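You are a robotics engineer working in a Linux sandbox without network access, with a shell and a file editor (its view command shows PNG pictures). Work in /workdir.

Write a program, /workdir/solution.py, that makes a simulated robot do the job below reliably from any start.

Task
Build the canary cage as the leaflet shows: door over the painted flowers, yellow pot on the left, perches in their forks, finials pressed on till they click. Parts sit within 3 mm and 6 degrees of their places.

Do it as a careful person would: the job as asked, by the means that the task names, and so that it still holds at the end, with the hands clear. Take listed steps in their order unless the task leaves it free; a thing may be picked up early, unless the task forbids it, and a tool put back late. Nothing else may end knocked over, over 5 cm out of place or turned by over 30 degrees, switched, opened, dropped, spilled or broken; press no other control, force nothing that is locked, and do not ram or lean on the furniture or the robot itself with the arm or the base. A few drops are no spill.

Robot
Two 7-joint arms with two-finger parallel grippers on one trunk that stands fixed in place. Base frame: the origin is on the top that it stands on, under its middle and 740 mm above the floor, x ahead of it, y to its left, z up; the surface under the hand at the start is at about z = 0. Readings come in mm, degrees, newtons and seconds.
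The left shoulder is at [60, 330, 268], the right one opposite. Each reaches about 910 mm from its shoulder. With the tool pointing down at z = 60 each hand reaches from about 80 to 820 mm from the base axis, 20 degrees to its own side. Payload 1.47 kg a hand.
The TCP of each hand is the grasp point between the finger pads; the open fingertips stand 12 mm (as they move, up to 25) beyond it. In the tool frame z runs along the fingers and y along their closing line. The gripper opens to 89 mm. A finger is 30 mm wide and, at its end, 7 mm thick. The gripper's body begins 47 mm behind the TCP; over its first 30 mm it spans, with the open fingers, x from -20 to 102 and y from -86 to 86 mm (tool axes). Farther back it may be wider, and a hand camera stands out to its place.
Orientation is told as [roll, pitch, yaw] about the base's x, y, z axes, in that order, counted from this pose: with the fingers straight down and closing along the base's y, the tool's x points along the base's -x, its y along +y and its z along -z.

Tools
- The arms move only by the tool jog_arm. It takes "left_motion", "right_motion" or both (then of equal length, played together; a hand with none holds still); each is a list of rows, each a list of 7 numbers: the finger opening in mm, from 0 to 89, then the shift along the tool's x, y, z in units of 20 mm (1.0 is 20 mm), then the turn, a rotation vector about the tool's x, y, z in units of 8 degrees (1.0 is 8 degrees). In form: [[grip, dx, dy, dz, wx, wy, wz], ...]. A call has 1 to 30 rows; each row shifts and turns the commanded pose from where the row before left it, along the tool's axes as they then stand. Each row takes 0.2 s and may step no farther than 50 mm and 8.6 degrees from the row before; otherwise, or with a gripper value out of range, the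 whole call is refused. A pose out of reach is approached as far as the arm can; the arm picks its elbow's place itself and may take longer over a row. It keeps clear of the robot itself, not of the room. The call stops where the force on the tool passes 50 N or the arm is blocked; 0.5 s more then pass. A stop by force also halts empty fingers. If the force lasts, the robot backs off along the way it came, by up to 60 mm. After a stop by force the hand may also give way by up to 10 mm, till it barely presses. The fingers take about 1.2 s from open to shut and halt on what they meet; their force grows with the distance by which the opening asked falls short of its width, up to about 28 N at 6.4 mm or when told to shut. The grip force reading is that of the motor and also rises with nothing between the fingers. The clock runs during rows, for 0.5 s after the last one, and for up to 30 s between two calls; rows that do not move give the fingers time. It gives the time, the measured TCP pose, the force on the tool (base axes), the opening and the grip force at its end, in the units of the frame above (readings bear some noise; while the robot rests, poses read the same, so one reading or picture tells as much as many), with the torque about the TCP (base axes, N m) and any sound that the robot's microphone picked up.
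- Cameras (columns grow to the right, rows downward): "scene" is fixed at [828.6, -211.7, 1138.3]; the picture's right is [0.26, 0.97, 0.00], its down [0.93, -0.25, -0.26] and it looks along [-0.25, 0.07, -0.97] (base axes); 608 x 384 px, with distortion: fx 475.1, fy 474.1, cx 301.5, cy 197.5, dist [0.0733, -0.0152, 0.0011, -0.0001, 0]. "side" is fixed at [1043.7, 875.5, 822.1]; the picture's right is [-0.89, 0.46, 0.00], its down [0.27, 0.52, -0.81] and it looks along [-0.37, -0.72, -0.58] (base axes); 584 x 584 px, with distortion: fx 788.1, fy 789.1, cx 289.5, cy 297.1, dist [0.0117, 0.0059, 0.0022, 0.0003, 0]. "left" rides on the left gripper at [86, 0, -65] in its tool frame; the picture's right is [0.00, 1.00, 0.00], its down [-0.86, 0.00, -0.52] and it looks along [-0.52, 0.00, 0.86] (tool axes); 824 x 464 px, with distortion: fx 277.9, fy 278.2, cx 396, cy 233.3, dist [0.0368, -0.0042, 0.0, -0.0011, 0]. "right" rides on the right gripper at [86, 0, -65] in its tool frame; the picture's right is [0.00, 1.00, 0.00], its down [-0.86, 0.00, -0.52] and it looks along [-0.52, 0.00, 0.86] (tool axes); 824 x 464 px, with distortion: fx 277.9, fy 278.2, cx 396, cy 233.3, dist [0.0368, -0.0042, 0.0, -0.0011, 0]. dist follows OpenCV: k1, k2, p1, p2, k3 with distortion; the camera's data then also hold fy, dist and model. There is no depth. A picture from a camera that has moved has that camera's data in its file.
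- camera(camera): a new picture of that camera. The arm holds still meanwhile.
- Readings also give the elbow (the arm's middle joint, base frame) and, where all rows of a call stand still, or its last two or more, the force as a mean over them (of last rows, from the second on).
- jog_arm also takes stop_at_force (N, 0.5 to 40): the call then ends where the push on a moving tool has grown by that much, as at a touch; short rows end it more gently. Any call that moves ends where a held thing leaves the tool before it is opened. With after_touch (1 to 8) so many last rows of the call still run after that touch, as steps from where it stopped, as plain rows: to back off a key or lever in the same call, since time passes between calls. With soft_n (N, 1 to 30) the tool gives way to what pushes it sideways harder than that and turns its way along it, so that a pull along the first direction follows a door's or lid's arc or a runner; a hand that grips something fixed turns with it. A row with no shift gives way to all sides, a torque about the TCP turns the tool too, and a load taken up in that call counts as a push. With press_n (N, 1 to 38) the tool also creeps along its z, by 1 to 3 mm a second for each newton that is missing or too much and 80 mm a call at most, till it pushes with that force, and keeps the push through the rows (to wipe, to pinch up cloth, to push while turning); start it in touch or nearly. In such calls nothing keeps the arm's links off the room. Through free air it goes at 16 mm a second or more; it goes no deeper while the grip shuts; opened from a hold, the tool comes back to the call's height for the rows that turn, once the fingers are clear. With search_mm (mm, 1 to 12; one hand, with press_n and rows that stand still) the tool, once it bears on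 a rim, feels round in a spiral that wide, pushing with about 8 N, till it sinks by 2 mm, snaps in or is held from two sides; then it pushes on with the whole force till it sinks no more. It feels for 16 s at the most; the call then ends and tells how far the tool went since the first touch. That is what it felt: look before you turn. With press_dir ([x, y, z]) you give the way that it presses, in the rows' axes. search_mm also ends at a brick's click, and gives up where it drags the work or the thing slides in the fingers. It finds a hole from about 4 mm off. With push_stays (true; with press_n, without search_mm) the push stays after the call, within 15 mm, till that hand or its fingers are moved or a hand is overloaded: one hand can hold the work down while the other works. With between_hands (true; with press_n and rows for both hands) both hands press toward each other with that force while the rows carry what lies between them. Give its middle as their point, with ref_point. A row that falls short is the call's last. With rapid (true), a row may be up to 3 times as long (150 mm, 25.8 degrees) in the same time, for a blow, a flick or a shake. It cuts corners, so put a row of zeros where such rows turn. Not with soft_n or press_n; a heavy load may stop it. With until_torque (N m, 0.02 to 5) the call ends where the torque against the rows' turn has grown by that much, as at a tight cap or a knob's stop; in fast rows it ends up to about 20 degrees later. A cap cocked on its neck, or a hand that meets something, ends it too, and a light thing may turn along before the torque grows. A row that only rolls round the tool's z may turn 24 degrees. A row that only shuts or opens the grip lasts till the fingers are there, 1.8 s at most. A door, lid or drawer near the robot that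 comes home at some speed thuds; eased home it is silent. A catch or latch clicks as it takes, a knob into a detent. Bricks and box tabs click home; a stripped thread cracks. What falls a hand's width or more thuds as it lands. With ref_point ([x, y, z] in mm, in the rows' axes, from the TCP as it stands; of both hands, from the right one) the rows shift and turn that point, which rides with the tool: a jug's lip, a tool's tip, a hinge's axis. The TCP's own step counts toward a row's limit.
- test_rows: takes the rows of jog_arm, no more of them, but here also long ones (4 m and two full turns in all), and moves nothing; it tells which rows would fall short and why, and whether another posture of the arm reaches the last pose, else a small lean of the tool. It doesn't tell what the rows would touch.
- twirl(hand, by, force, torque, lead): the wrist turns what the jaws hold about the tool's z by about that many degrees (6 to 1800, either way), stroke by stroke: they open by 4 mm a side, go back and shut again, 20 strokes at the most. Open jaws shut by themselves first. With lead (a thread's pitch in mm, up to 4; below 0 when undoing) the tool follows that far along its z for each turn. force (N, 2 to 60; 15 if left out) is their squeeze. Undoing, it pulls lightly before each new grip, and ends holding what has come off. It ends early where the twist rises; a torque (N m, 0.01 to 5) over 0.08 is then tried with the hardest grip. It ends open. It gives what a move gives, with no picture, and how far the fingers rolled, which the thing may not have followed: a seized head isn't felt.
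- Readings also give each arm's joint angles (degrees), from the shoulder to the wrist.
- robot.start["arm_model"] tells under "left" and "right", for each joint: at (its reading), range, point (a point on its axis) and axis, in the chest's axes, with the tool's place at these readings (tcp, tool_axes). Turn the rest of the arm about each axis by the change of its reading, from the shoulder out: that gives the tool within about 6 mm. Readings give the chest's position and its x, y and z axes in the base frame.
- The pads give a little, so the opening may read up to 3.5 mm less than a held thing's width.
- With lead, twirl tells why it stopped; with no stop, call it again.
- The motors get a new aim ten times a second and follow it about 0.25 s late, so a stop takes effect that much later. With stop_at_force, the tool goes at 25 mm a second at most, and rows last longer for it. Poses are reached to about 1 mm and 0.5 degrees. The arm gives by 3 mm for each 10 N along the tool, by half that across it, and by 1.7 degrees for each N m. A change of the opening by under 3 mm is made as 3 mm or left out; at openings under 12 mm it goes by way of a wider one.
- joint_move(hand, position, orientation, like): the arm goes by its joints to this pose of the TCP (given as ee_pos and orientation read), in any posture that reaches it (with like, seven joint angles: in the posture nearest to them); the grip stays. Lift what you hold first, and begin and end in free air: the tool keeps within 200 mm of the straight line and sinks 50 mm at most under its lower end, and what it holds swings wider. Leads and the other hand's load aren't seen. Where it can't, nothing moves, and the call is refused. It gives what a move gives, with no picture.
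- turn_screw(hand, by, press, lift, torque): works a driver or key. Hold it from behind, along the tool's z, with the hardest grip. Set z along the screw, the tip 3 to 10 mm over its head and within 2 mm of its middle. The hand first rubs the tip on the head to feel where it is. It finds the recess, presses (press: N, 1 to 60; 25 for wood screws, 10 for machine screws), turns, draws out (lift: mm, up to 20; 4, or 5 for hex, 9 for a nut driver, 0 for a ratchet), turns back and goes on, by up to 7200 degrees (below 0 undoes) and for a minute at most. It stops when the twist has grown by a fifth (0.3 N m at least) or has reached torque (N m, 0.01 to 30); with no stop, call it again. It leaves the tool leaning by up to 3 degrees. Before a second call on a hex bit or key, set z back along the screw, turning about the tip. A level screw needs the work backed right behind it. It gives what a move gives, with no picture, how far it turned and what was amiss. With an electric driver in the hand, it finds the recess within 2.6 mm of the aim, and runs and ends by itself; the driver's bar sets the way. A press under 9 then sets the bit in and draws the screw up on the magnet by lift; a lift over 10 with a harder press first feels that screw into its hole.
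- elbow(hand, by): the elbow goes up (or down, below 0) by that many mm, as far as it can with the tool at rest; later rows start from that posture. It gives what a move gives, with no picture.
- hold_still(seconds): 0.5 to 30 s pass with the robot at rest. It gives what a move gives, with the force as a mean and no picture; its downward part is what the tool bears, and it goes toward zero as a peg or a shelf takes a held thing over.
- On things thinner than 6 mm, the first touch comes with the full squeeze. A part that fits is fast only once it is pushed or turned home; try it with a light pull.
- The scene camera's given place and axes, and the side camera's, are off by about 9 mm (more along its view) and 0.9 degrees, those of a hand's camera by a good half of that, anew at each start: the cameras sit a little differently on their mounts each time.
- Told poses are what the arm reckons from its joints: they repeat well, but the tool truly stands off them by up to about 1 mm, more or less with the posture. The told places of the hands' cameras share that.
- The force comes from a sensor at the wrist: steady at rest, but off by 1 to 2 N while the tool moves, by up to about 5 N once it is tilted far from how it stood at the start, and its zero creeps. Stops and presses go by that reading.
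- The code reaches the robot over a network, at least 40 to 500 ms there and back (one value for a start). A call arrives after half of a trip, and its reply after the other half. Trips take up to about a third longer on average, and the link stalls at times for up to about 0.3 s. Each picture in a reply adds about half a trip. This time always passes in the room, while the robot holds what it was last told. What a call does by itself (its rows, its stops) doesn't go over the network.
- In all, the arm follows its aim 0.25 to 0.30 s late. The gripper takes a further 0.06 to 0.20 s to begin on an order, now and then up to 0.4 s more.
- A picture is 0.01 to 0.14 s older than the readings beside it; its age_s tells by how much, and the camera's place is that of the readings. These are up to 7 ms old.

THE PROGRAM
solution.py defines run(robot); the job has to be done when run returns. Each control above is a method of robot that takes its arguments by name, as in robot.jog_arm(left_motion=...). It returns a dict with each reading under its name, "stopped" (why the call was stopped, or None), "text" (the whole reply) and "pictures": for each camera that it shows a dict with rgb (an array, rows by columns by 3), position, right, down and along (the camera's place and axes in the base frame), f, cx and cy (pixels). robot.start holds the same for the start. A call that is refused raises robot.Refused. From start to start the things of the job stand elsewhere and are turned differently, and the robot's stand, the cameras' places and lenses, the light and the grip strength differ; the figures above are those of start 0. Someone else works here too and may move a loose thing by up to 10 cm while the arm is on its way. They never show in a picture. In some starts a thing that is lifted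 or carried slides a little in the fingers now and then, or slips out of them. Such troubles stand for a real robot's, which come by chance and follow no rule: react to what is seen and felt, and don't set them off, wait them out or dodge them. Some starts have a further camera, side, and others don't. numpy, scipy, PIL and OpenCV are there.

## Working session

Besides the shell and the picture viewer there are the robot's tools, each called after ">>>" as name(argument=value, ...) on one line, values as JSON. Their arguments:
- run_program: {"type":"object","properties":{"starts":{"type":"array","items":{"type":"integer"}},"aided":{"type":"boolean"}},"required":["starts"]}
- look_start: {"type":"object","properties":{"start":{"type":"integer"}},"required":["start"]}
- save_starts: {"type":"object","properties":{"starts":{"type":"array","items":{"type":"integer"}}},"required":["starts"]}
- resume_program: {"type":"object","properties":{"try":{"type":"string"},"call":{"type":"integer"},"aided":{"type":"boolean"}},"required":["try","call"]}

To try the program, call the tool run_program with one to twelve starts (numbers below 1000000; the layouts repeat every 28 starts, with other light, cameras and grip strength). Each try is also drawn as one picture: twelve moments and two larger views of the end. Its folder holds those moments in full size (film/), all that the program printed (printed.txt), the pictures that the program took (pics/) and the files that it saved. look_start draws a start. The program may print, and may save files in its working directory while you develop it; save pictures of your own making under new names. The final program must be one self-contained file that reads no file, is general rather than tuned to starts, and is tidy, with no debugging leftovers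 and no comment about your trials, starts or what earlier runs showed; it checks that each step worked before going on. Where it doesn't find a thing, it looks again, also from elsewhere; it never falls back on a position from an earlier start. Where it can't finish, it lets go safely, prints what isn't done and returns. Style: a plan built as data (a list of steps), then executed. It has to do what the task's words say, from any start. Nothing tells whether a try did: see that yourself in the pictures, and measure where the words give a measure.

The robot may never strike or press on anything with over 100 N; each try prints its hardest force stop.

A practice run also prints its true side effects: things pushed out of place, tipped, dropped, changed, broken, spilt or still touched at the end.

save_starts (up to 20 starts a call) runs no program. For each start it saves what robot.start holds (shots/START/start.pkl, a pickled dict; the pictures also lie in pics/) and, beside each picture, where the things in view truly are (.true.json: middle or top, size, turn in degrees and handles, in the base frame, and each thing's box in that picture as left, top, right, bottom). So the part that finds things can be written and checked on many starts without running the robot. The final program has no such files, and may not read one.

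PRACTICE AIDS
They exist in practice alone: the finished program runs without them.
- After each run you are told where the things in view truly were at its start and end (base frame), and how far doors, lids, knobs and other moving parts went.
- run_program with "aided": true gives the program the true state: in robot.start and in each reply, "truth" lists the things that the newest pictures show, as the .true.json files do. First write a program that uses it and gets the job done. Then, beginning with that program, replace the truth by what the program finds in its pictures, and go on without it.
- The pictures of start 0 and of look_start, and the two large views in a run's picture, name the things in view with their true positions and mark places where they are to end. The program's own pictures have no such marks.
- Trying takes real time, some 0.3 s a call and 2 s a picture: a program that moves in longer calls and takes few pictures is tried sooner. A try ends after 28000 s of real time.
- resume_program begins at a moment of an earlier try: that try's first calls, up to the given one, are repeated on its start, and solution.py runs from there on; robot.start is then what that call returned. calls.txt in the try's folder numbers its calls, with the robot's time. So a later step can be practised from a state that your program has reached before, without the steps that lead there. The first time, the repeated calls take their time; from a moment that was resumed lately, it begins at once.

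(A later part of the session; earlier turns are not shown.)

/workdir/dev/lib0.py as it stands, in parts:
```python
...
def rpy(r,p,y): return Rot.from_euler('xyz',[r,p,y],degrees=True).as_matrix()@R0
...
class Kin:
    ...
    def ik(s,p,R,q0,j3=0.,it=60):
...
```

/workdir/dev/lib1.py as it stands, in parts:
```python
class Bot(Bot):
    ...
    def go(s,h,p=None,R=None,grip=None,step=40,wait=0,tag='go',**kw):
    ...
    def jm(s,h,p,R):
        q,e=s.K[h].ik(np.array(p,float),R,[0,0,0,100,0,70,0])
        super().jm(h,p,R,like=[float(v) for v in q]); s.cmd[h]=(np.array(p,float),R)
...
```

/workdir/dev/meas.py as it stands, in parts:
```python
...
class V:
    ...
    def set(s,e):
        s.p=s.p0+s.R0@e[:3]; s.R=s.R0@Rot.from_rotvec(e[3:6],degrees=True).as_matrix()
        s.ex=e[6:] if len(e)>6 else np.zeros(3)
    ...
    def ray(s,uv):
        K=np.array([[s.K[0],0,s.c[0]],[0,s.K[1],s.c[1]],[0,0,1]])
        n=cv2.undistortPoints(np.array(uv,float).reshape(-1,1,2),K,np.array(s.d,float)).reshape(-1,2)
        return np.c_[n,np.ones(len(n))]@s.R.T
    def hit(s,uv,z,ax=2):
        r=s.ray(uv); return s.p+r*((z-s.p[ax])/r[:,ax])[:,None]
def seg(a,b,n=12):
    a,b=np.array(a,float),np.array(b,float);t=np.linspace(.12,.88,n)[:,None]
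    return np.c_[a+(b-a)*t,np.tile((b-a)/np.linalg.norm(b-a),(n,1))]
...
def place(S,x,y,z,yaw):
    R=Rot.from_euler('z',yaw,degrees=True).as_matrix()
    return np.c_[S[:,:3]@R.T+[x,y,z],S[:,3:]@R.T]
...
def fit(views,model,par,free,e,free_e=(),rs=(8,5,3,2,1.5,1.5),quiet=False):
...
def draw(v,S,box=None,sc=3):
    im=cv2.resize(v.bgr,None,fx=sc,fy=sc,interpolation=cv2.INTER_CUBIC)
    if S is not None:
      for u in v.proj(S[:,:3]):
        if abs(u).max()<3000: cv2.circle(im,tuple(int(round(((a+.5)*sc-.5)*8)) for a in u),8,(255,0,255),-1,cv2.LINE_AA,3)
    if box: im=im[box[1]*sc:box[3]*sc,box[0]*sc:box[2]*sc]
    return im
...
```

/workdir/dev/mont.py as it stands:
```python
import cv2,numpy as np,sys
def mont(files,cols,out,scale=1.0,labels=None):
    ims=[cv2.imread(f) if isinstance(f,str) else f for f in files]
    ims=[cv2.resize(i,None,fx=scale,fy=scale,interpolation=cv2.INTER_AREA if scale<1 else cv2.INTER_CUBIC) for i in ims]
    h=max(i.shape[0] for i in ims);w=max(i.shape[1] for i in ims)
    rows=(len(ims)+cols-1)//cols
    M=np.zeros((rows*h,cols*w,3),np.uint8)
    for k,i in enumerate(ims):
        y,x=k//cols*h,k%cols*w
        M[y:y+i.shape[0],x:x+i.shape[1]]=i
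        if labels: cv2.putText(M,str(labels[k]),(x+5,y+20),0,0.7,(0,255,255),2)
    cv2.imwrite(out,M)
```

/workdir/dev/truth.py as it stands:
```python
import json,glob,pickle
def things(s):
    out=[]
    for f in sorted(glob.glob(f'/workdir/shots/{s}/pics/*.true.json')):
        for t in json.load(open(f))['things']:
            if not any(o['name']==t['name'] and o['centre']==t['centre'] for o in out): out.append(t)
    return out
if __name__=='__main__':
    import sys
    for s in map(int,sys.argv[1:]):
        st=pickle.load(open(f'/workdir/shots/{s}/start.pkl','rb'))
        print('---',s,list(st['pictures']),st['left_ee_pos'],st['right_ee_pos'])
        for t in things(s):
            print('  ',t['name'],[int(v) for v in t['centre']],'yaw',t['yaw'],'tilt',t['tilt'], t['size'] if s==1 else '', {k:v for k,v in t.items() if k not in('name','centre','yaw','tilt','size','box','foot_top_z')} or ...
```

View /workdir/v/a.png

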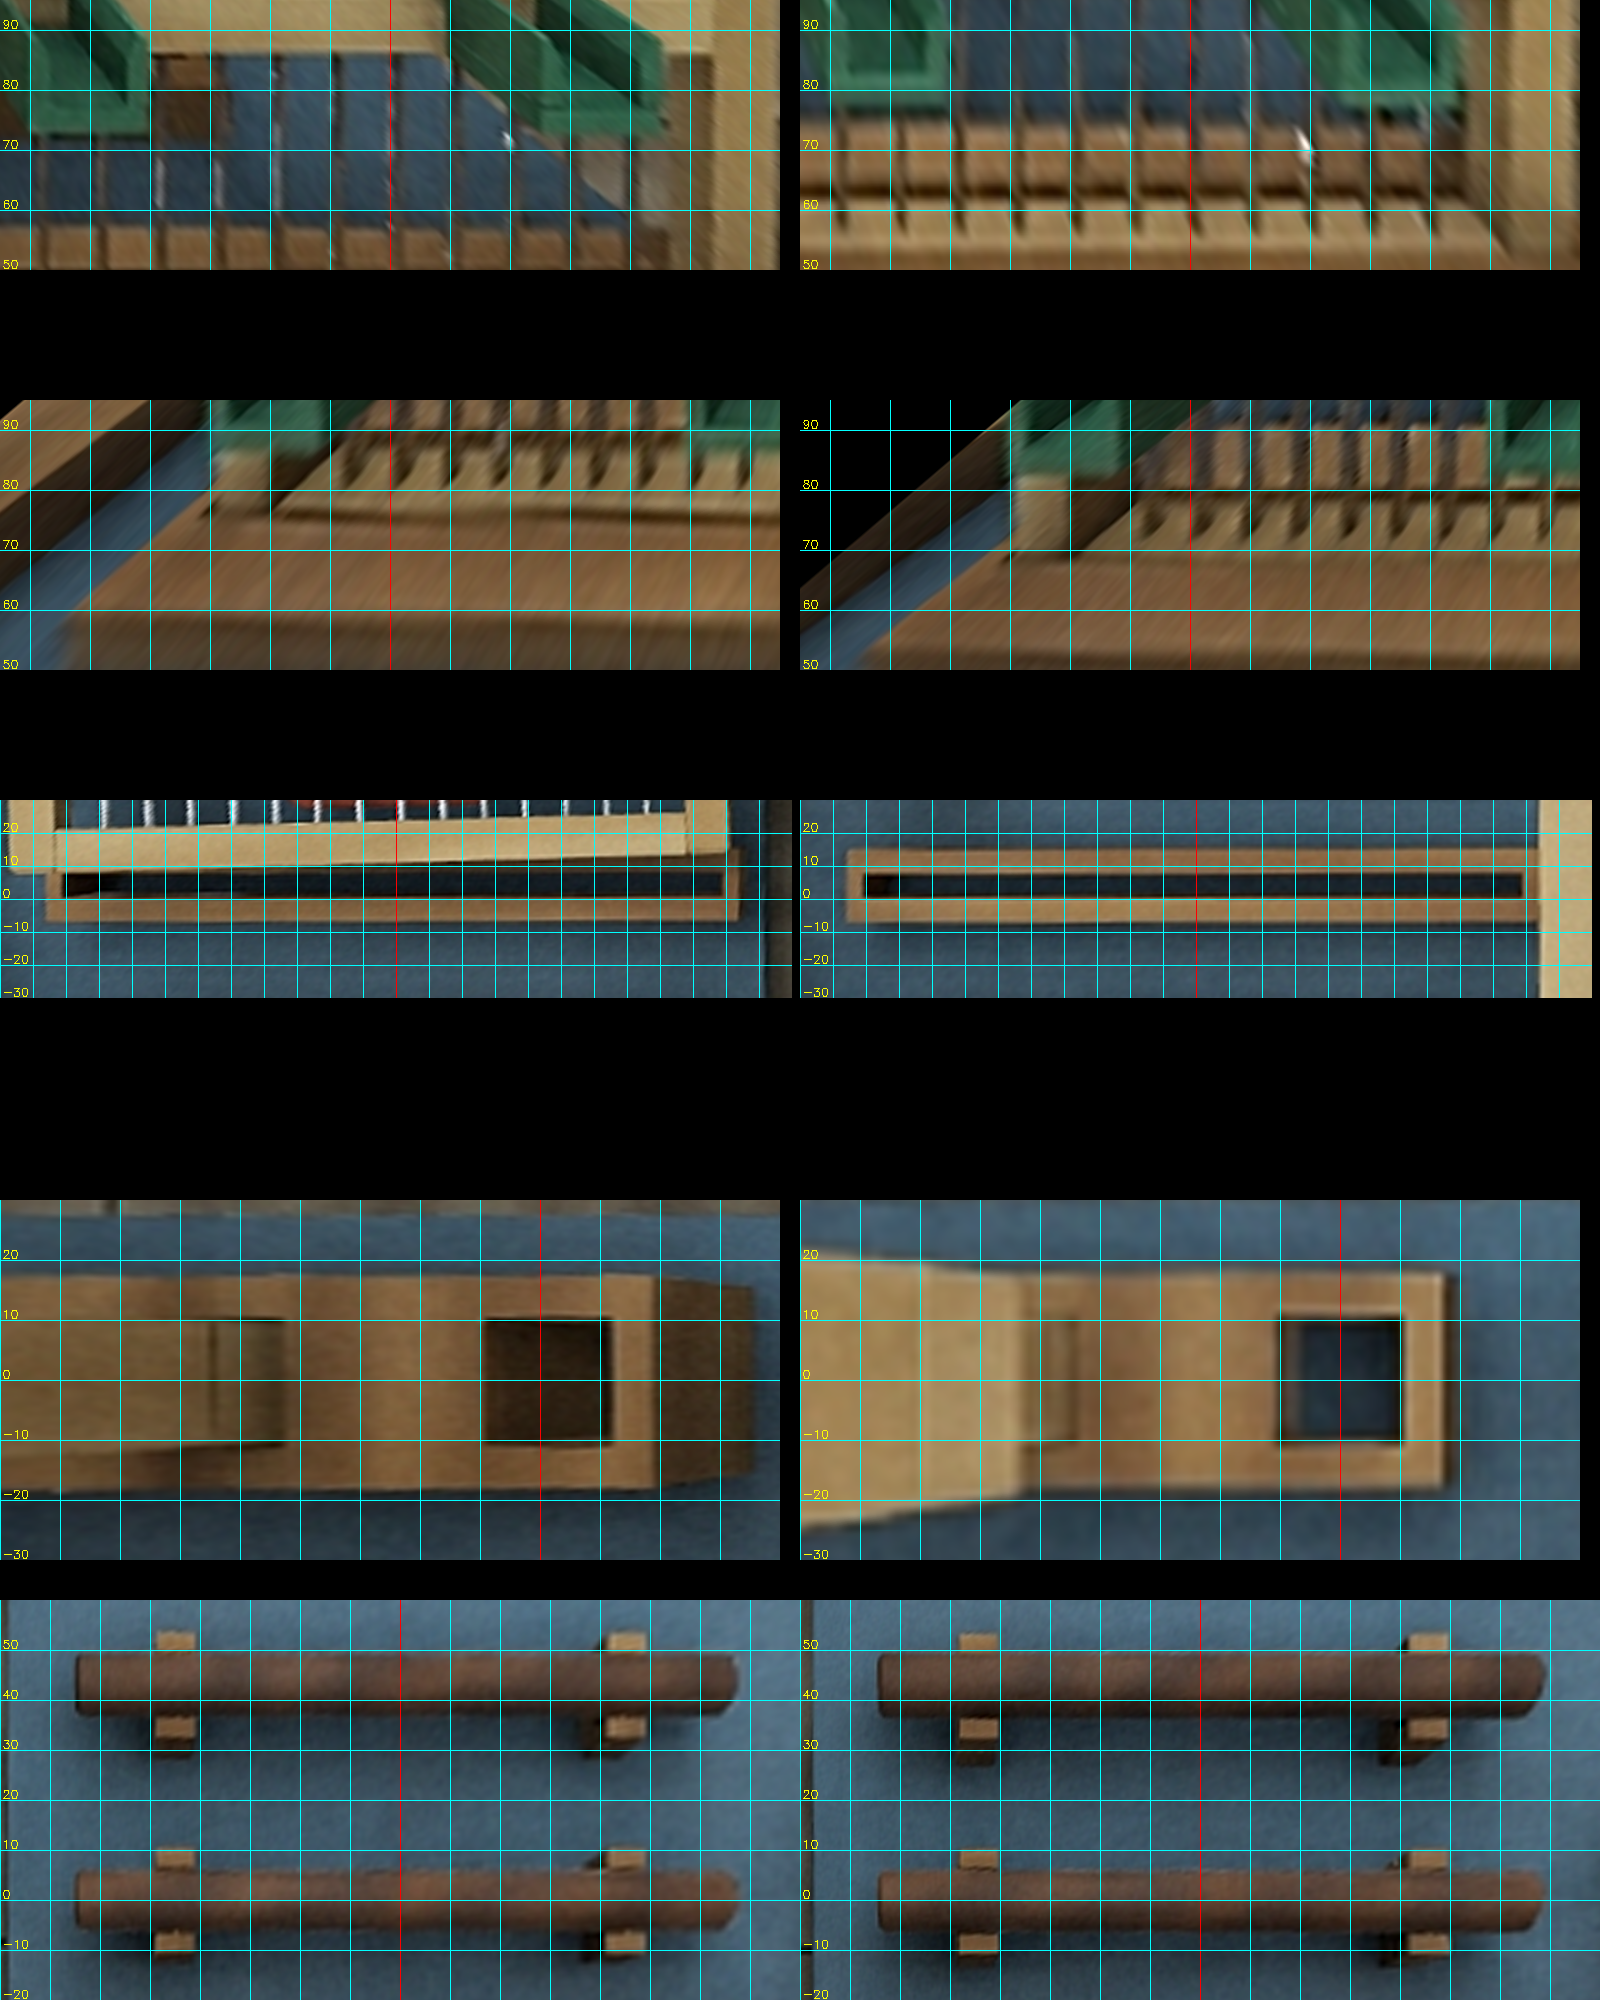

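View /workdir/v/b.png

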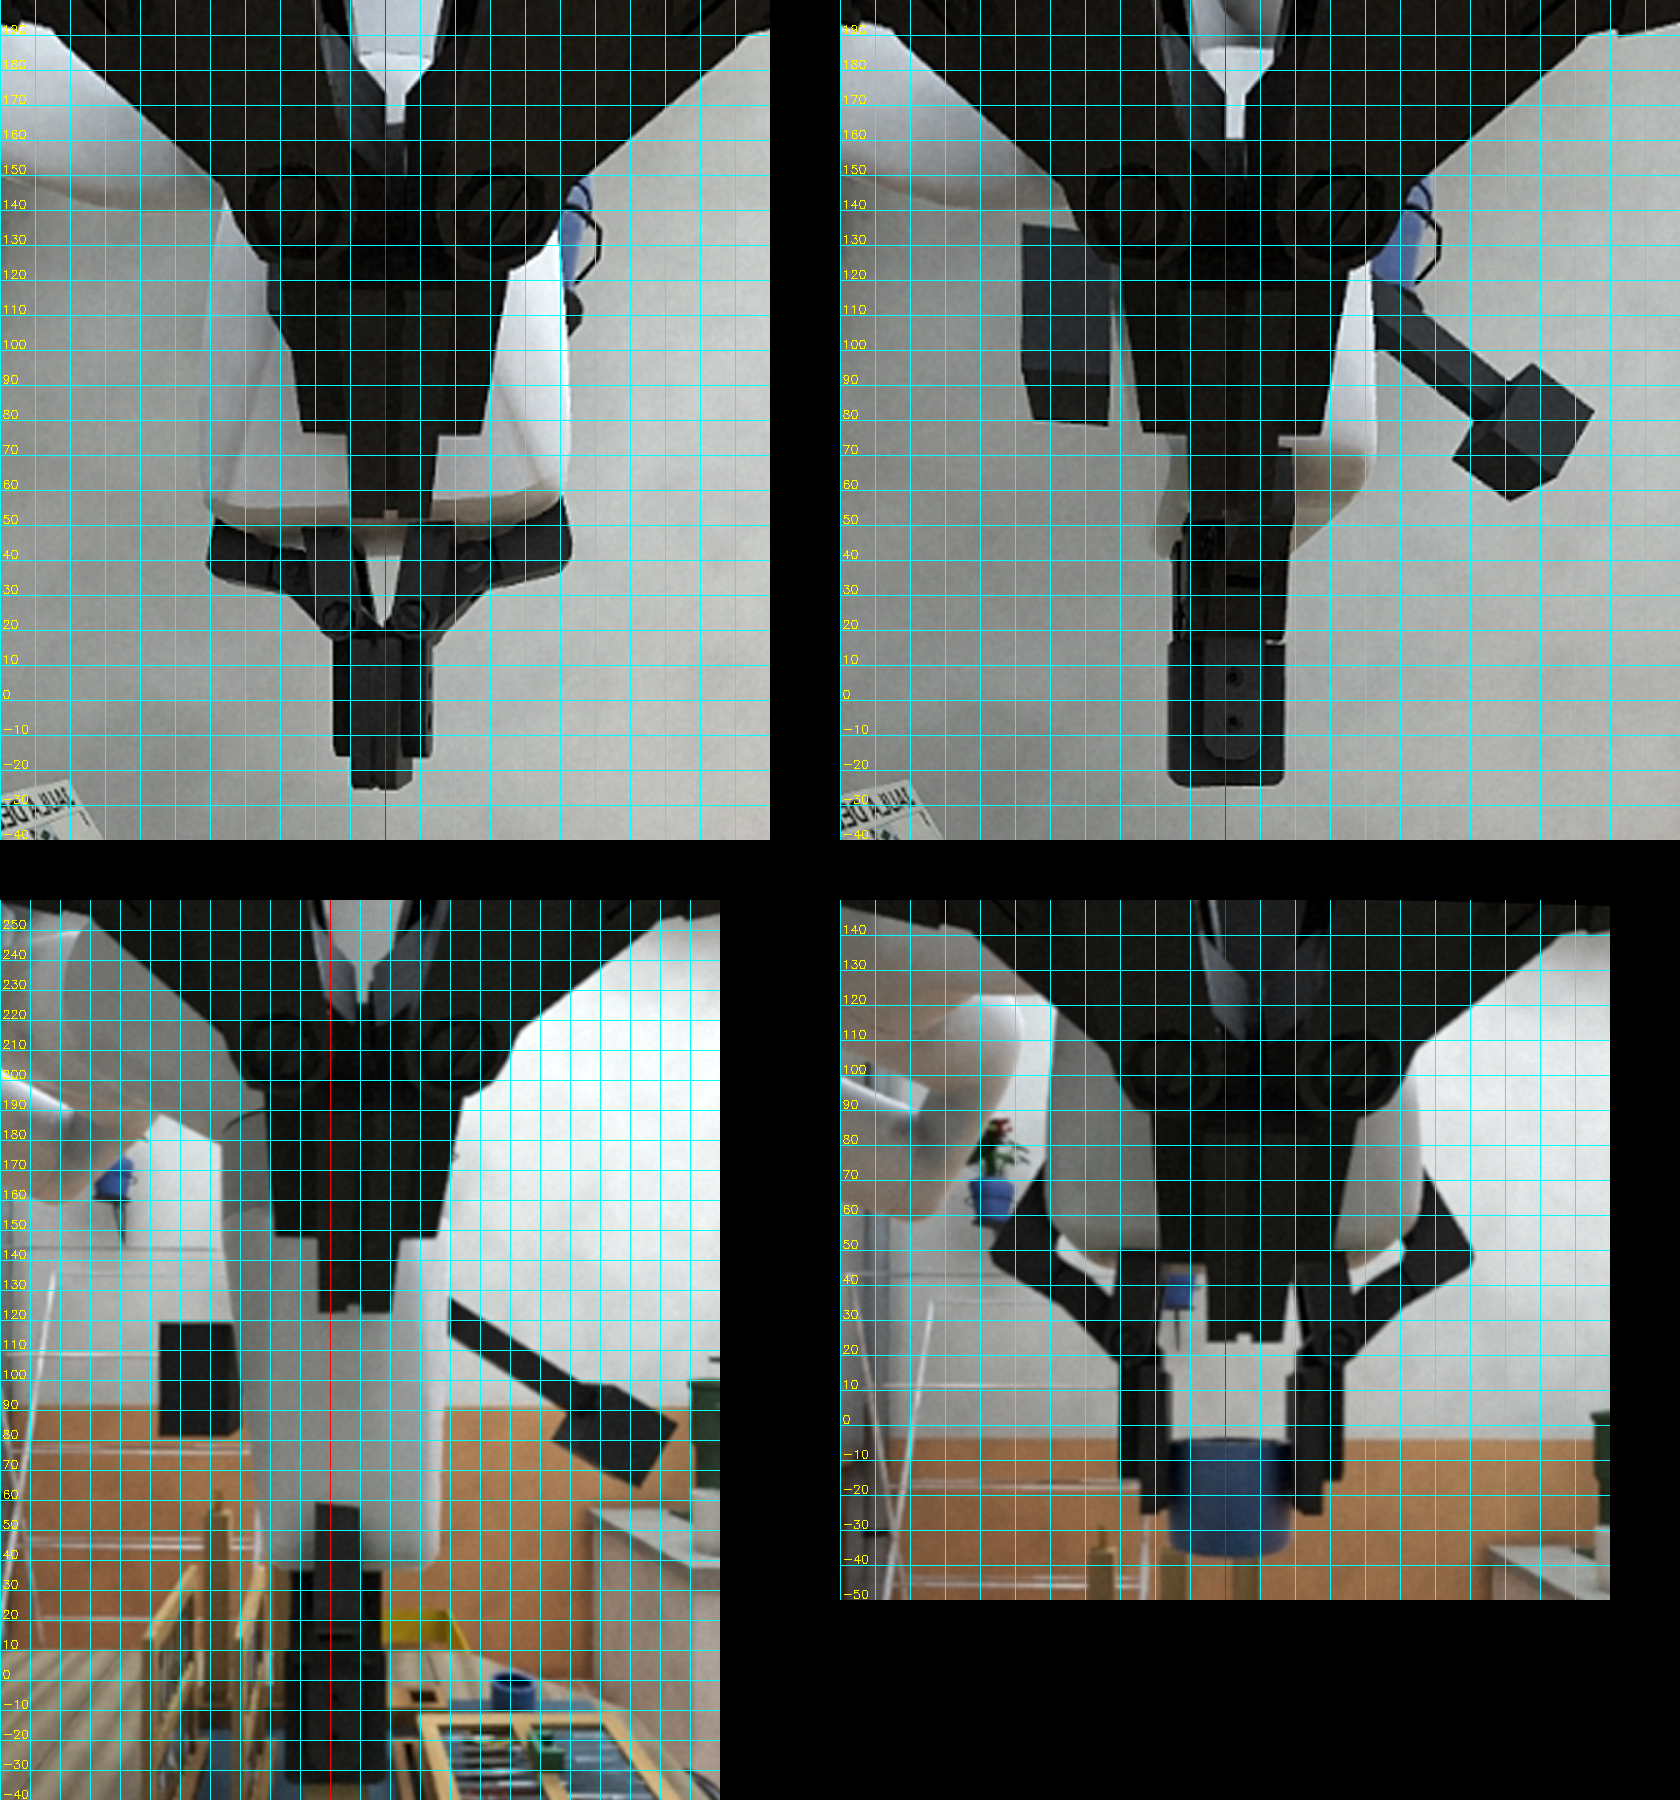

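```bash
cd /workdir
cat > dev/t9.py <<'E'
import sys;sys.path.insert(0,'dev')
from truth import things
import numpy as np
np.set_printoptions(precision=0,suppress=True,linewidth=220)
for s in range(28):
    T=things(s);g=lambda n:[t for t in T if t['name']==n]
    b=g('cage base')[0];d=g('door panel')[0]
    a=np.radians(d['yaw']-90);R=np.array([[np.cos(a),-np.sin(a)],[np.sin(a),np.cos(a)]])
    rel=np.array([(np.array(t['centre'][:2])-d['centre'][:2])@R+[570,95] for n in('corner post','back panel','end panel','perch') for t in g(n)])
    nom=np.array([[430,253],[485,253],[540,253],[595,253],[527,95],[470,130],[422,130],[625,65],[668,65]])
    dev=np.abs(rel-nom).max() if len(rel)==9 else -1
    a=np.radians(b['yaw']);Rb=np.array([[np.cos(a),-np.sin(a)],[np.sin(a),np.cos(a)]]);c=np.array(b['centre'][:2])
    D=lambda L,sy:np.array([np.linalg.norm(c+Rb@np.array(p)-[60,sy]) for p in L])
    po=[(-105,-70),(105,-70),(105,70),(-105,70)];pa=[(0,70),(-105,0),(105,0),(0,-70)]
    f=lambda n:[(t['centre'][:2],t['tilt']) for t in g(n)][0] if g(n) else None
    print(s,'base',c,b['yaw'],'door',np.array(d['centre'][:2]),d['yaw'],'dev%.0f'%dev,'postR',D(po,-330),'panR',D(pa,-330),'seed',f('seed pot'),'water',f('water pot'),'roof',f('cage roof'),'tray',f('floor tray'))
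E
python dev/t9.py | sed 's/\.0//g'
```

```text
0 base [ 564. -171.] 5 door [575. 109.] 92 dev2 postR [413. 623. 648. 450.] panR [548. 427. 631. 518.] seed ([723, 108], 0) water ([773, 227], 93) roof ([507, -560], 0) tray ([664, -442], 0)
1 base [475.  -3.] -131 door [299. 164.] 130 dev2 postR [625. 415. 447. 646.] panR [546. 632. 426. 520.] seed ([289, 268], 0) water ([320, 343], 0) roof ([671, -223], 0) tray ([726, -75], 0)
2 base [ 528. -171.] -174 door [579. 105.] 95 dev1 postR [614. 417. 379. 588.] panR [484. 597. 393. 514.] seed ([631, 194], 0) water ([666, 279], 0) roof ([474, -470], 0) tray ([653, -418], 0)
3 base [ 559. -140.] 178 door [580.  94.] 93 dev2 postR [658. 476. 411. 613.] panR [511. 632. 439. 565.] seed ([636, 182], 0) water ([689, 270], 0) roof ([483, -561], 0) tray ([676, -382], 0)
4 base [ 590. -170.] 90 door [570.  95.] 90 dev0 postR [603. 656. 531. 463.] panR [487. 533. 593. 621.] seed ([630, 180], 0) water ([667, 254], 0) roof ([493, -468], 0) tray ([676, -432], 0)
5 base [ 568. -185.] 93 door [570.  95.] 90 dev0 postR [585. 626. 498. 445.] panR [460. 515. 561. 597.] seed ([630, 180], 0) water ([744, 319], 92) roof ([489, -602], 0) tray ([656, -430], 0)
6 base [ 571. -156.] -10 door [573.  96.] 94 dev1 postR [414. 608. 666. 494.] panR [577. 451. 634. 510.] seed ([646, 175], 0) water ([701, 234], 0) roof ([503, -473], 0) tray ([682, -423], 0)
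7 base [ 607. -160.] -15 door [572. 105.] 90 dev1 postR [447. 635. 699. 534.] panR [613. 487. 664. 539.] seed ([659, 181], 0) water ([735, 272], 0) roof ([481, -533], 0) tray ([690, -422], 0)
8 base [ 491. -177.] 95 door [582. 103.] 92 dev1 postR [513. 558. 433. 373.] panR [390. 443. 494. 525.] seed ([677, 199], 0) water ([744, 272], 0) roof ([498, -465], 0) tray ([678, -417], 0)
9 base [ 574. -154.] 180 door [570.  95.] 90 dev0 postR [666. 477. 423. 628.] panR [525. 644. 445. 570.] seed ([669, 220], 0) water ([772, 262], 93) roof ([497, -461], 0) tray ([679, -418], 0)
10 base [ 548. -163.] 88 door [570.  95.] 90 dev0 postR [557. 623. 503. 419.] panR [451. 488. 562. 582.] seed ([630, 180], 0) water ([736, 207], 0) roof ([482, -470], 0) tray ([693, -412], 0)
11 base [ 590. -170.] 90 door [583.  87.] 89 dev1 postR [603. 656. 531. 463.] panR [487. 533. 593. 621.] seed ([644, 171], 0) water ([747, 193], 0) roof ([479, -552], 0) tray ([672, -411], 0)
12 base [ 585. -175.] -18 door [576. 108.] 94 dev1 postR [421. 606. 674. 514.] panR [590. 465. 637. 511.] seed ([630, 197], 0) water ([650, 257], 0) roof ([481, -478], 0) tray ([660, -427], 0)
13 base [ 594. -160.] 8 door [577. 106.] 90 dev0 postR [448. 658. 678. 477.] panR [576. 457. 664. 553.] seed ([637, 191], 0) water ([732, 269], 0) roof ([509, -433], 0) tray ([705, -404], 0)
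14 base [ 539. -168.] 16 door [569.  80.] 90 dev1 postR [403. 612. 617. 411.] panR [514. 401. 611. 507.] seed ([630, 165], 0) water ([673, 261], 0) roof ([495, -478], 0) tray ([690, -404], 0)
15 base [ 605. -159.] 11 door [570.  95.] 90 dev0 postR [463. 673. 686. 482.] panR [583. 467. 676. 568.] seed ([669, 181], 0) water ([714, 323], 92) roof ([498, -469], 0) tray ([671, -398], 0)
16 base [ 619. -186.] -11 door [585.  70.] 95 dev1 postR [453. 651. 702. 524.] panR [611. 485. 674. 551.] seed ([638, 159], 0) water ([736, 186], 0) roof ([481, -491], 0) tray ([681, -422], 0)
17 base [ 518. -170.] -85 door [585.  98.] 91 dev2 postR [459. 400. 540. 585.] panR [553. 521. 470. 418.] seed ([644, 184], 0) water ([698, 287], 0) roof ([491, -486], 0) tray ([667, -425], 0)
18 base [ 544. -132.] 6 door [580. 102.] 88 dev1 postR [404. 612. 644. 452.] panR [547. 423. 624. 508.] seed ([667, 185], 0) water ([694, 326], 92) roof ([478, -491], 0) tray ([687, -349], 0)
19 base [ 613. -172.] -100 door [570.  95.] 90 dev0 postR [572. 471. 605. 687.] panR [639. 628. 538. 513.] seed ([711, 97], 0) water ([744, 320], 92) roof ([498, -465], 0) tray ([678, -417], 0)
20 base [ 580. -165.] 91 door [572. 100.] 88 dev1 postR [595. 648. 523. 456.] panR [479. 525. 584. 613.] seed ([672, 163], 0) water ([691, 218], 0) roof ([515, -453], 0) tray ([695, -408], 0)
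21 base [ 661. -167.] -90 door [570.  95.] 90 dev0 postR [595. 534. 674. 723.] panR [691. 658. 604. 555.] seed ([630, 180], 0) water ([713, 195], 0) roof ([480, -440], 0) tray ([664, -418], 0)
22 base [ 582. -142.] -174 door [583.  99.] 93 dev1 postR [675. 479. 438. 647.] panR [542. 657. 454. 576.] seed ([639, 186], 0) water ([778, 271], 93) roof ([482, -418], 0) tray ([697, -378], 0)
23 base [ 615. -170.] 88 door [570.  95.] 90 dev0 postR [624. 681. 557. 485.] panR [512. 554. 618. 645.] seed ([630, 180], 0) water ([719, 233], 0) roof ([483, -467], 0) tray ([679, -424], 0)
24 base [ 569. -174.] -152 door [570.  95.] 90 dev0 postR [628. 419. 451. 651.] panR [550. 636. 430. 524.] seed ([630, 180], 0) water ([696, 199], 0) roof ([498, -465], 0) tray ([678, -417], 0)
25 base [ 580. -164.] -158 door [575. 109.] 94 dev1 postR [650. 440. 453. 659.] panR [555. 651. 441. 545.] seed ([649, 193], 0) water ([752, 233], 34) roof ([512, -476], 0) tray ([689, -419], 0)
26 base [ 628. -192.] 176 door [580.  46.] 93 dev1 postR [707. 515. 465. 671.] panR [567. 685. 486. 609.] seed ([671, 135], 0) water ([737, 202], 0) roof ([486, -540], 0) tray ([680, -415], 0)
27 base [ 581. -164.] 95 door [570.  95.] 90 dev0 postR [604. 644. 515. 464.] panR [479. 534. 579. 615.] seed ([630, 180], 0) water ([658, 322], 92) roof ([498, -465], 0) tray ([678, -417], 0)
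```

```bash
cd /workdir; python -c "
import sys,cv2;sys.path.insert(0,'dev')
from mont import mont
P='runs/007_start4/pics/'
def c(f,x,y,w=40,h=30,s=10):
    return cv2.resize(cv2.imread(P+f+'.png')[y-h:y+h,x-w:x+w],None,fx=s/2,fy=s/2,interpolation=cv2.INTER_CUBIC)
mont([c('067_right',390,225),c('071_left',400,185),c('058_left',400,360),c('079_left',400,235),c('087_left',650,215),c('075_left',335,80),c('071_left',310,85),c('058_left',495,205),c('108_right',480,228),c('108_right',407,185),c('111_right',440,230,60,45,6.67),c('075_left',230,300)],4,'v/a.png')
"
```

```text
(no output)
```

View /workdir/v/a.png

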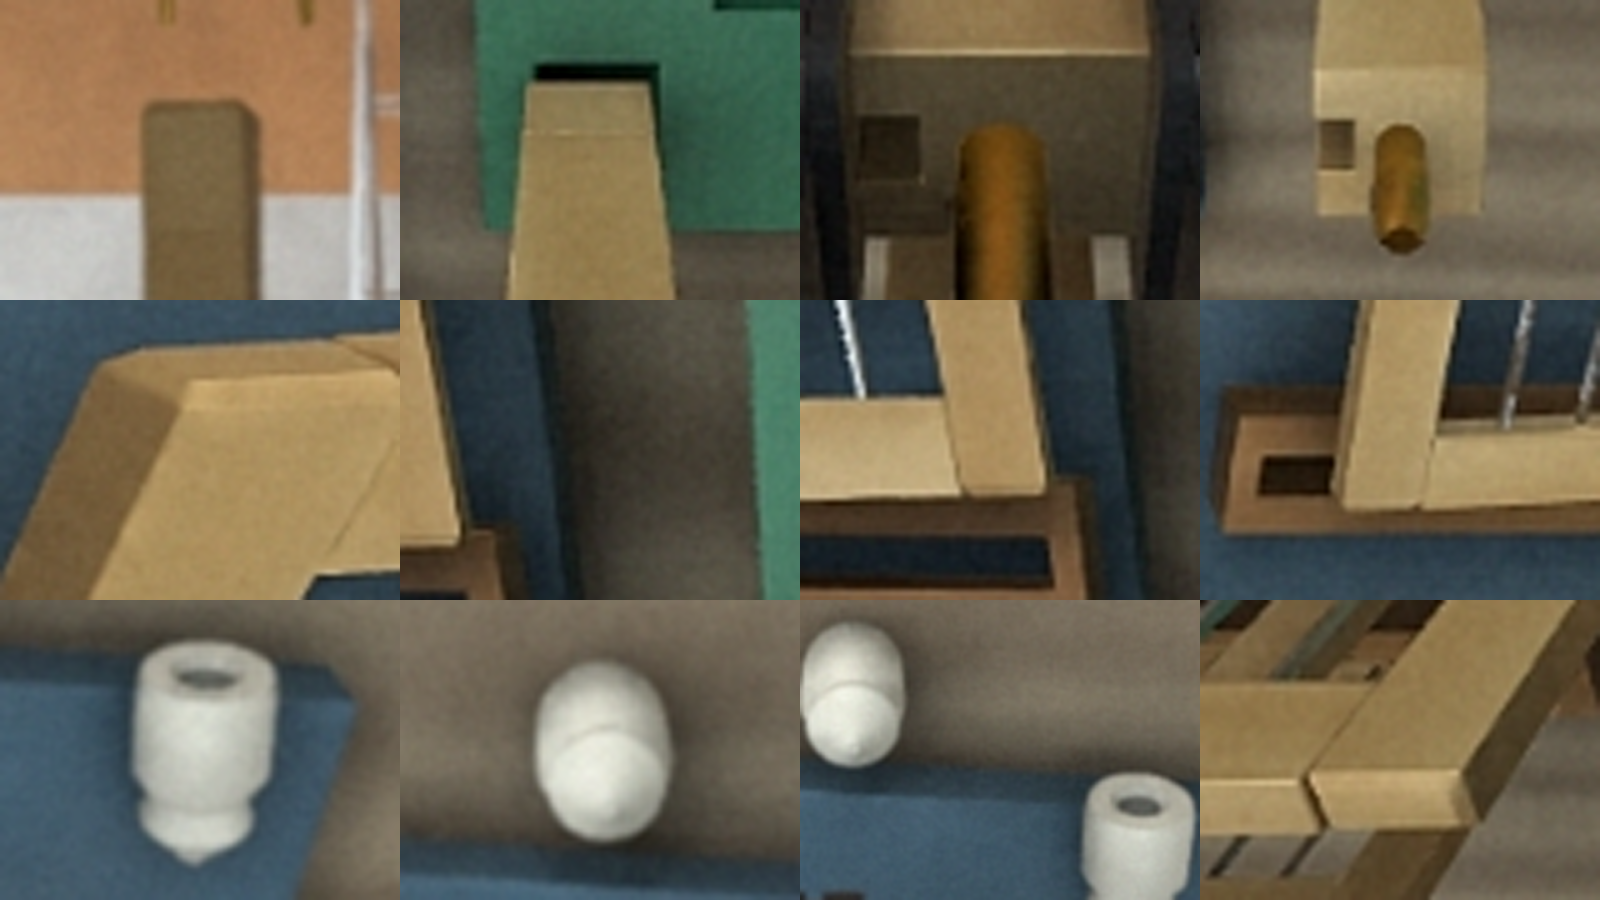

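```bash
cd /workdir
cat > dev/t10.py <<'E'
import sys,pickle;sys.path.insert(0,'dev')
from meas import *
from mont import mont
P='runs/007_start4/pics/'
el=pickle.load(open('dev/e4l.pkl','rb'))
st=pickle.load(open('shots/4/start.pkl','rb'))
print(st.keys());print(st['arm_model']['right']['range'],st['arm_model']['left']['range'],st['arm_model']['right']['point'][:2]);print(st['pictures']['left'].keys());print(st['text'][:1500])
def L(n):
    v=V(P+n+'_left.png');v.set(el);return v
def tri(obs):
    A=np.zeros((3,3));b=np.zeros(3)
    for n,uv in obs:
        v=L(n);r=v.ray([uv])[0];r/=np.linalg.norm(r);M=np.eye(3)-np.outer(r,r);A+=M;b+=M@v.p
    return np.linalg.solve(A,b)
print('bottom near',tri([('008',(464,271)),('011',(270,243)),('015',(578,165)),('035',(497,249))]))
print('bottom far z0',L('008').hit([(777,260)],0),L('035').hit([(778,234)],0),L('118').hit([(330,40)],0))
print('back foot',L('008').hit([(455,353)],0),L('011').hit([(130,250)],0))
mont([P+'118_left.png',P+'000_scene.png',P+'000_side.png',P+'000_right.png'],2,'v/a.png')
E
python dev/t10.py
```

```text
dict_keys(['stopped', 'text', 'time', 'left_ee_pos', 'left_orientation', 'left_contact_force', 'left_torque', 'left_grip_width', 'left_finger_force', 'left_joint angles', 'left_elbow', 'right_ee_pos', 'right_orientation', 'right_contact_force', 'right_torque', 'right_grip_width', 'right_finger_force', 'right_joint angles', 'right_elbow', 'chest position', 'chest axes', 'pictures', 'arm_model'])
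[[-175.0, 175.0], [-116.0, 118.0], [-175.0, 175.0], [-3.0, 181.0], [-175.0, 175.0], [-95.0, 178.0], [-175.0, 175.0]] [[-175.0, 175.0], [-116.0, 118.0], [-175.0, 175.0], [-3.0, 181.0], [-175.0, 175.0], [-95.0, 178.0], [-175.0, 175.0]] [[60.0, -330.0, 0.0], [60.0, -330.0, 0.0]]
dict_keys(['position', 'right', 'down', 'along', 'f', 'cx', 'cy', 'fy', 'dist', 'model', 'age_s', 'rgb'])
time: 0.0
left_ee_pos: [389.6, 557.1, 299.3]
left_orientation: [-0.1, 0.0, 0.0]
left_contact_force: [0.0, 0.0, 0.0]
left_torque: [0.0, 0.0, 0.0]
left_grip_width: 88.7
left_finger_force: 0.1
left_joint angles: [-33.4, -15.2, -1.1, 121.0, -0.2, 74.3, 145.7]
left_elbow: [36.9, 316.0, 565.1]
right_ee_pos: [382.1, -261.0, 326.6]
right_orientation: [0.0, 0.0, 0.0]
right_contact_force: [0.0, 0.0, 0.0]
right_torque: [0.0, 0.0, 0.0]
right_grip_width: 88.7
right_finger_force: 0.0
right_joint angles: [72.7, -43.9, -41.2, 126.3, -27.2, 89.7, -139.3]
right_elbow: [40.9, -507.0, 506.9]
chest position: [0.1, 0.1, 267.9]
chest axes: [[1.0, -0.0002, 0.0], [0.0002, 1.0, 0.0], [0.0, 0.0, 1.0]]
bottom near [ 339.76 -188.04    2.38]
bottom far z0 [[ 363.65 -614.3     0.  ]] [[ 366.09 -610.28    0.  ]] [[ 368.82 -646.7     0.  ]]
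back foot [[ 146.69 -196.65    0.  ]] [[ 146.17 -201.7     0.  ]]
```

View /workdir/v/a.png

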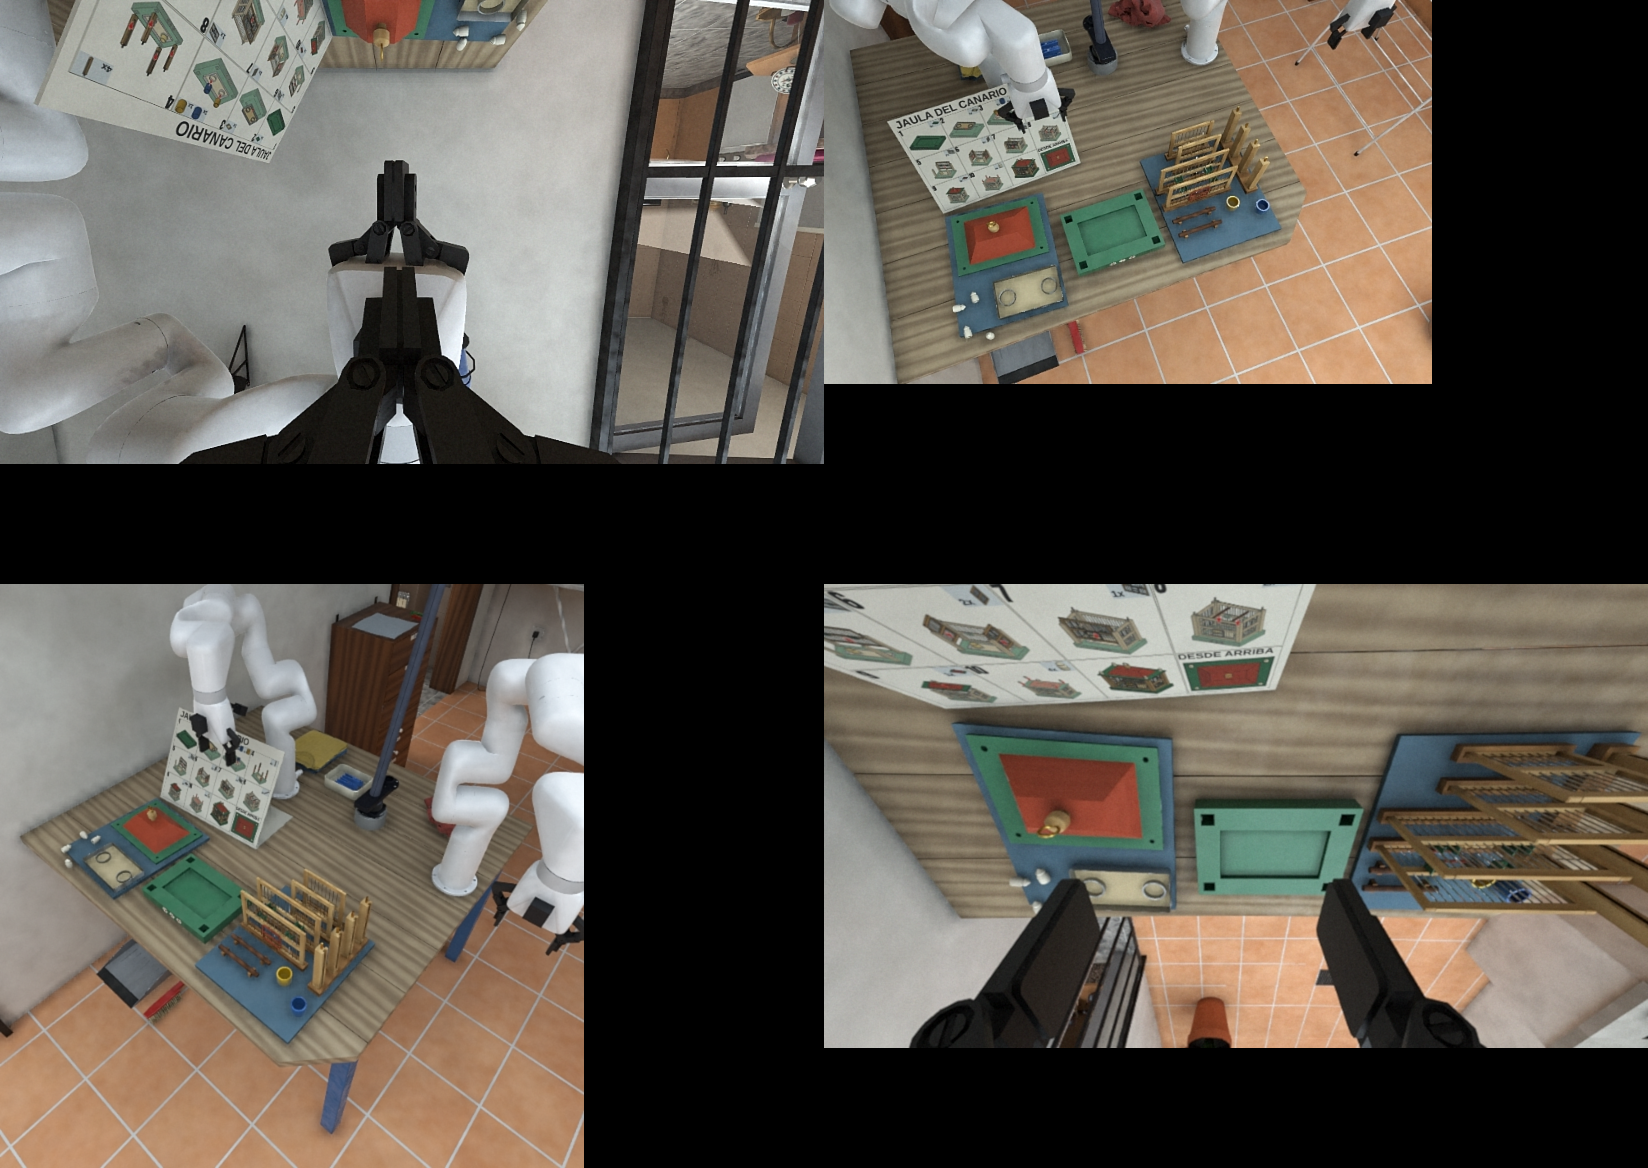

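```bash
cd /workdir; cat > dev/t11.py <<'E'
import sys,pickle;sys.path.insert(0,'dev')
from meas import *
from mont import mont
from lib0 import Kin,rpy
P='runs/007_start4/pics/'
el=pickle.load(open('dev/e4l.pkl','rb'))
def L(n):
    v=V(P+n+'_left.png');v.set(el);return v
v=L('118')
for uv in((38,103),(272,162)):
    r=v.ray([uv])[0]
    for y in(-197,-622): print(uv,v.p+r*(y-v.p[1])/r[1])
def lf(p):
    w=p['w']/2;a=(-w,0,2);b=(w,0,2);c=(w,p['d'],p['h']);d=(-w,p['d'],p['h'])
    return place(np.vstack([seg(a,b,30),seg(b,c,30),seg(c,d,30),seg(d,a,30)]),p['x'],p['y'],0,p['yaw'])
vs=[L(n) for n in('008','011','015','035','118')]
p,_=fit(vs,lf,dict(x=352,y=-400,yaw=93.3,w=424,d=150,h=260),['x','y','yaw','w','d','h'],el,rs=(20,12,8,5,3,2))
mont([draw(v,lf(p),sc=1) for v in vs],2,'v/a.png',.7)
st=pickle.load(open('shots/4/start.pkl','rb'))
K=Kin(st['arm_model']['right'])
for t in([729.6,-540.3,116.5],[732.6,-547.5,84.5],[744.8,-550.5,90.5],[690,-560,60]):
    q,e=K.ik(np.array(t),rpy(0,0,180),[0,0,0,100,0,70,0]);print(t,q,e)
E
python dev/t11.py; grep -n "blocked" -B0 runs/007_start4/calls.txt | head -3; sed -n 105,112p runs/007_start4/calls.txt | cut -c1-300
```

```text
(38, 103) [ 251.3  -197.    262.26]
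(38, 103) [-245.68 -622.    149.96]
(272, 162) [ 419.1  -197.    301.66]
(272, 162) [ 233.83 -622.    262.57]
{'x': 353.27, 'y': -398.67, 'yaw': 93.68, 'w': 423.79, 'd': 137.5, 'h': 255.18} e [-0.77  2.32 -1.26 -0.16 -0.19 -0.17 -0.38 -0.51 -0.27] n 276 med 0.208
[729.6, -540.3, 116.5] [-17.43  57.42  -0.01  48.3    0.02  74.28 -17.44] 5.303872435162516e-05
[732.6, -547.5, 84.5] [-17.91  60.79  -0.02  47.48   0.03  71.72 -17.93] 6.974753098439181e-05
[744.8, -550.5, 90.5] [-17.84  69.22  -0.02  31.16   0.03  79.62 -17.85] 6.500373958859325e-05
[690, -560, 60] [-20.04  50.68  -0.02  69.67   0.03  59.65 -20.07] 8.286409042163678e-05
```

View /workdir/v/a.png

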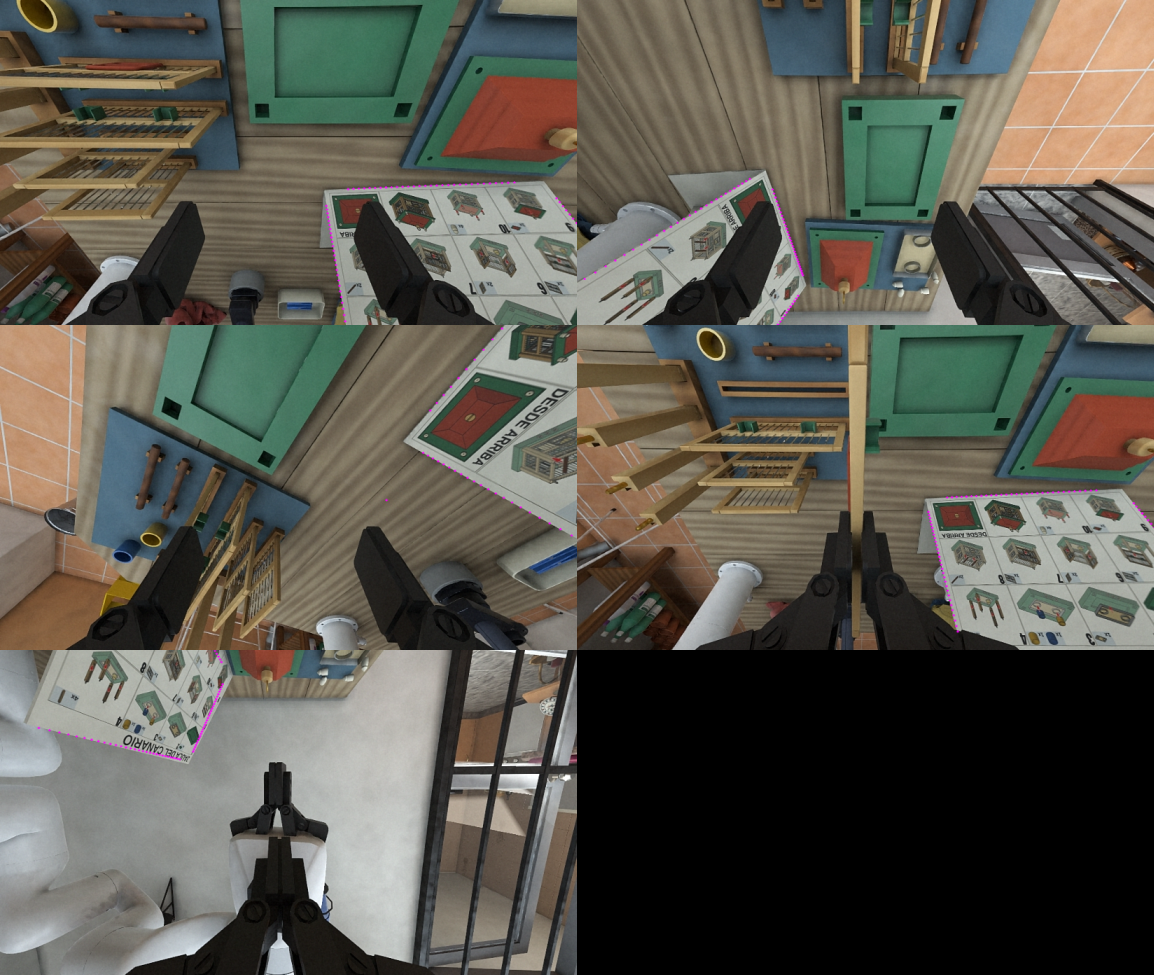

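```bash
cd /workdir; sed -n 100,112p runs/007_start4/calls.txt | cut -c1-200; cat dev/lib0.py dev/lib1.py > solution.py; cat >> solution.py <<'E'
def run(robot):
    b=Bot(robot);h='right'
    def j(): print('   j',b.last['right_joint angles'],b.last['right_elbow'])
    j()
    b.go(h,[600,-400,250],rpy(0,0,180),grip=35);j()
    b.go(h,[700,-520,150]);j()
    b.go(h,[748.5,-552,90],step=10);j();b.cam('side');b.cam('left')
    b.go(h,[520,-400,380]);j()
    b.jm(h,[520,-400,380],rpy(0,0,180))
    b.go(h,[700,-520,150]);j()
    b.go(h,[748.5,-552,60],step=10);j();b.cam('side')
    b.go(h,[748.5,-552,90],rpy(0,-30,180),step=10);j()
    for p in([830,-590,60],[720,-600,70]):
        b.go(h,p,rpy(0,-40,160),step=20);j()
    b.cam(h)
    b.go(h,[520,-400,380],rpy(0,0,180));j()
    b.go(h,[560,-200,300],rpy(40,0,250));j()
    b.go(h,[560,-200,300],rpy(0,-40,90));j()
    b.go(h,[520,-400,380],rpy(0,0,180));j()
    b.last=robot.elbow(hand=h,by=50);j();print(b.last['text'])
E
```

```text
(no output)
```

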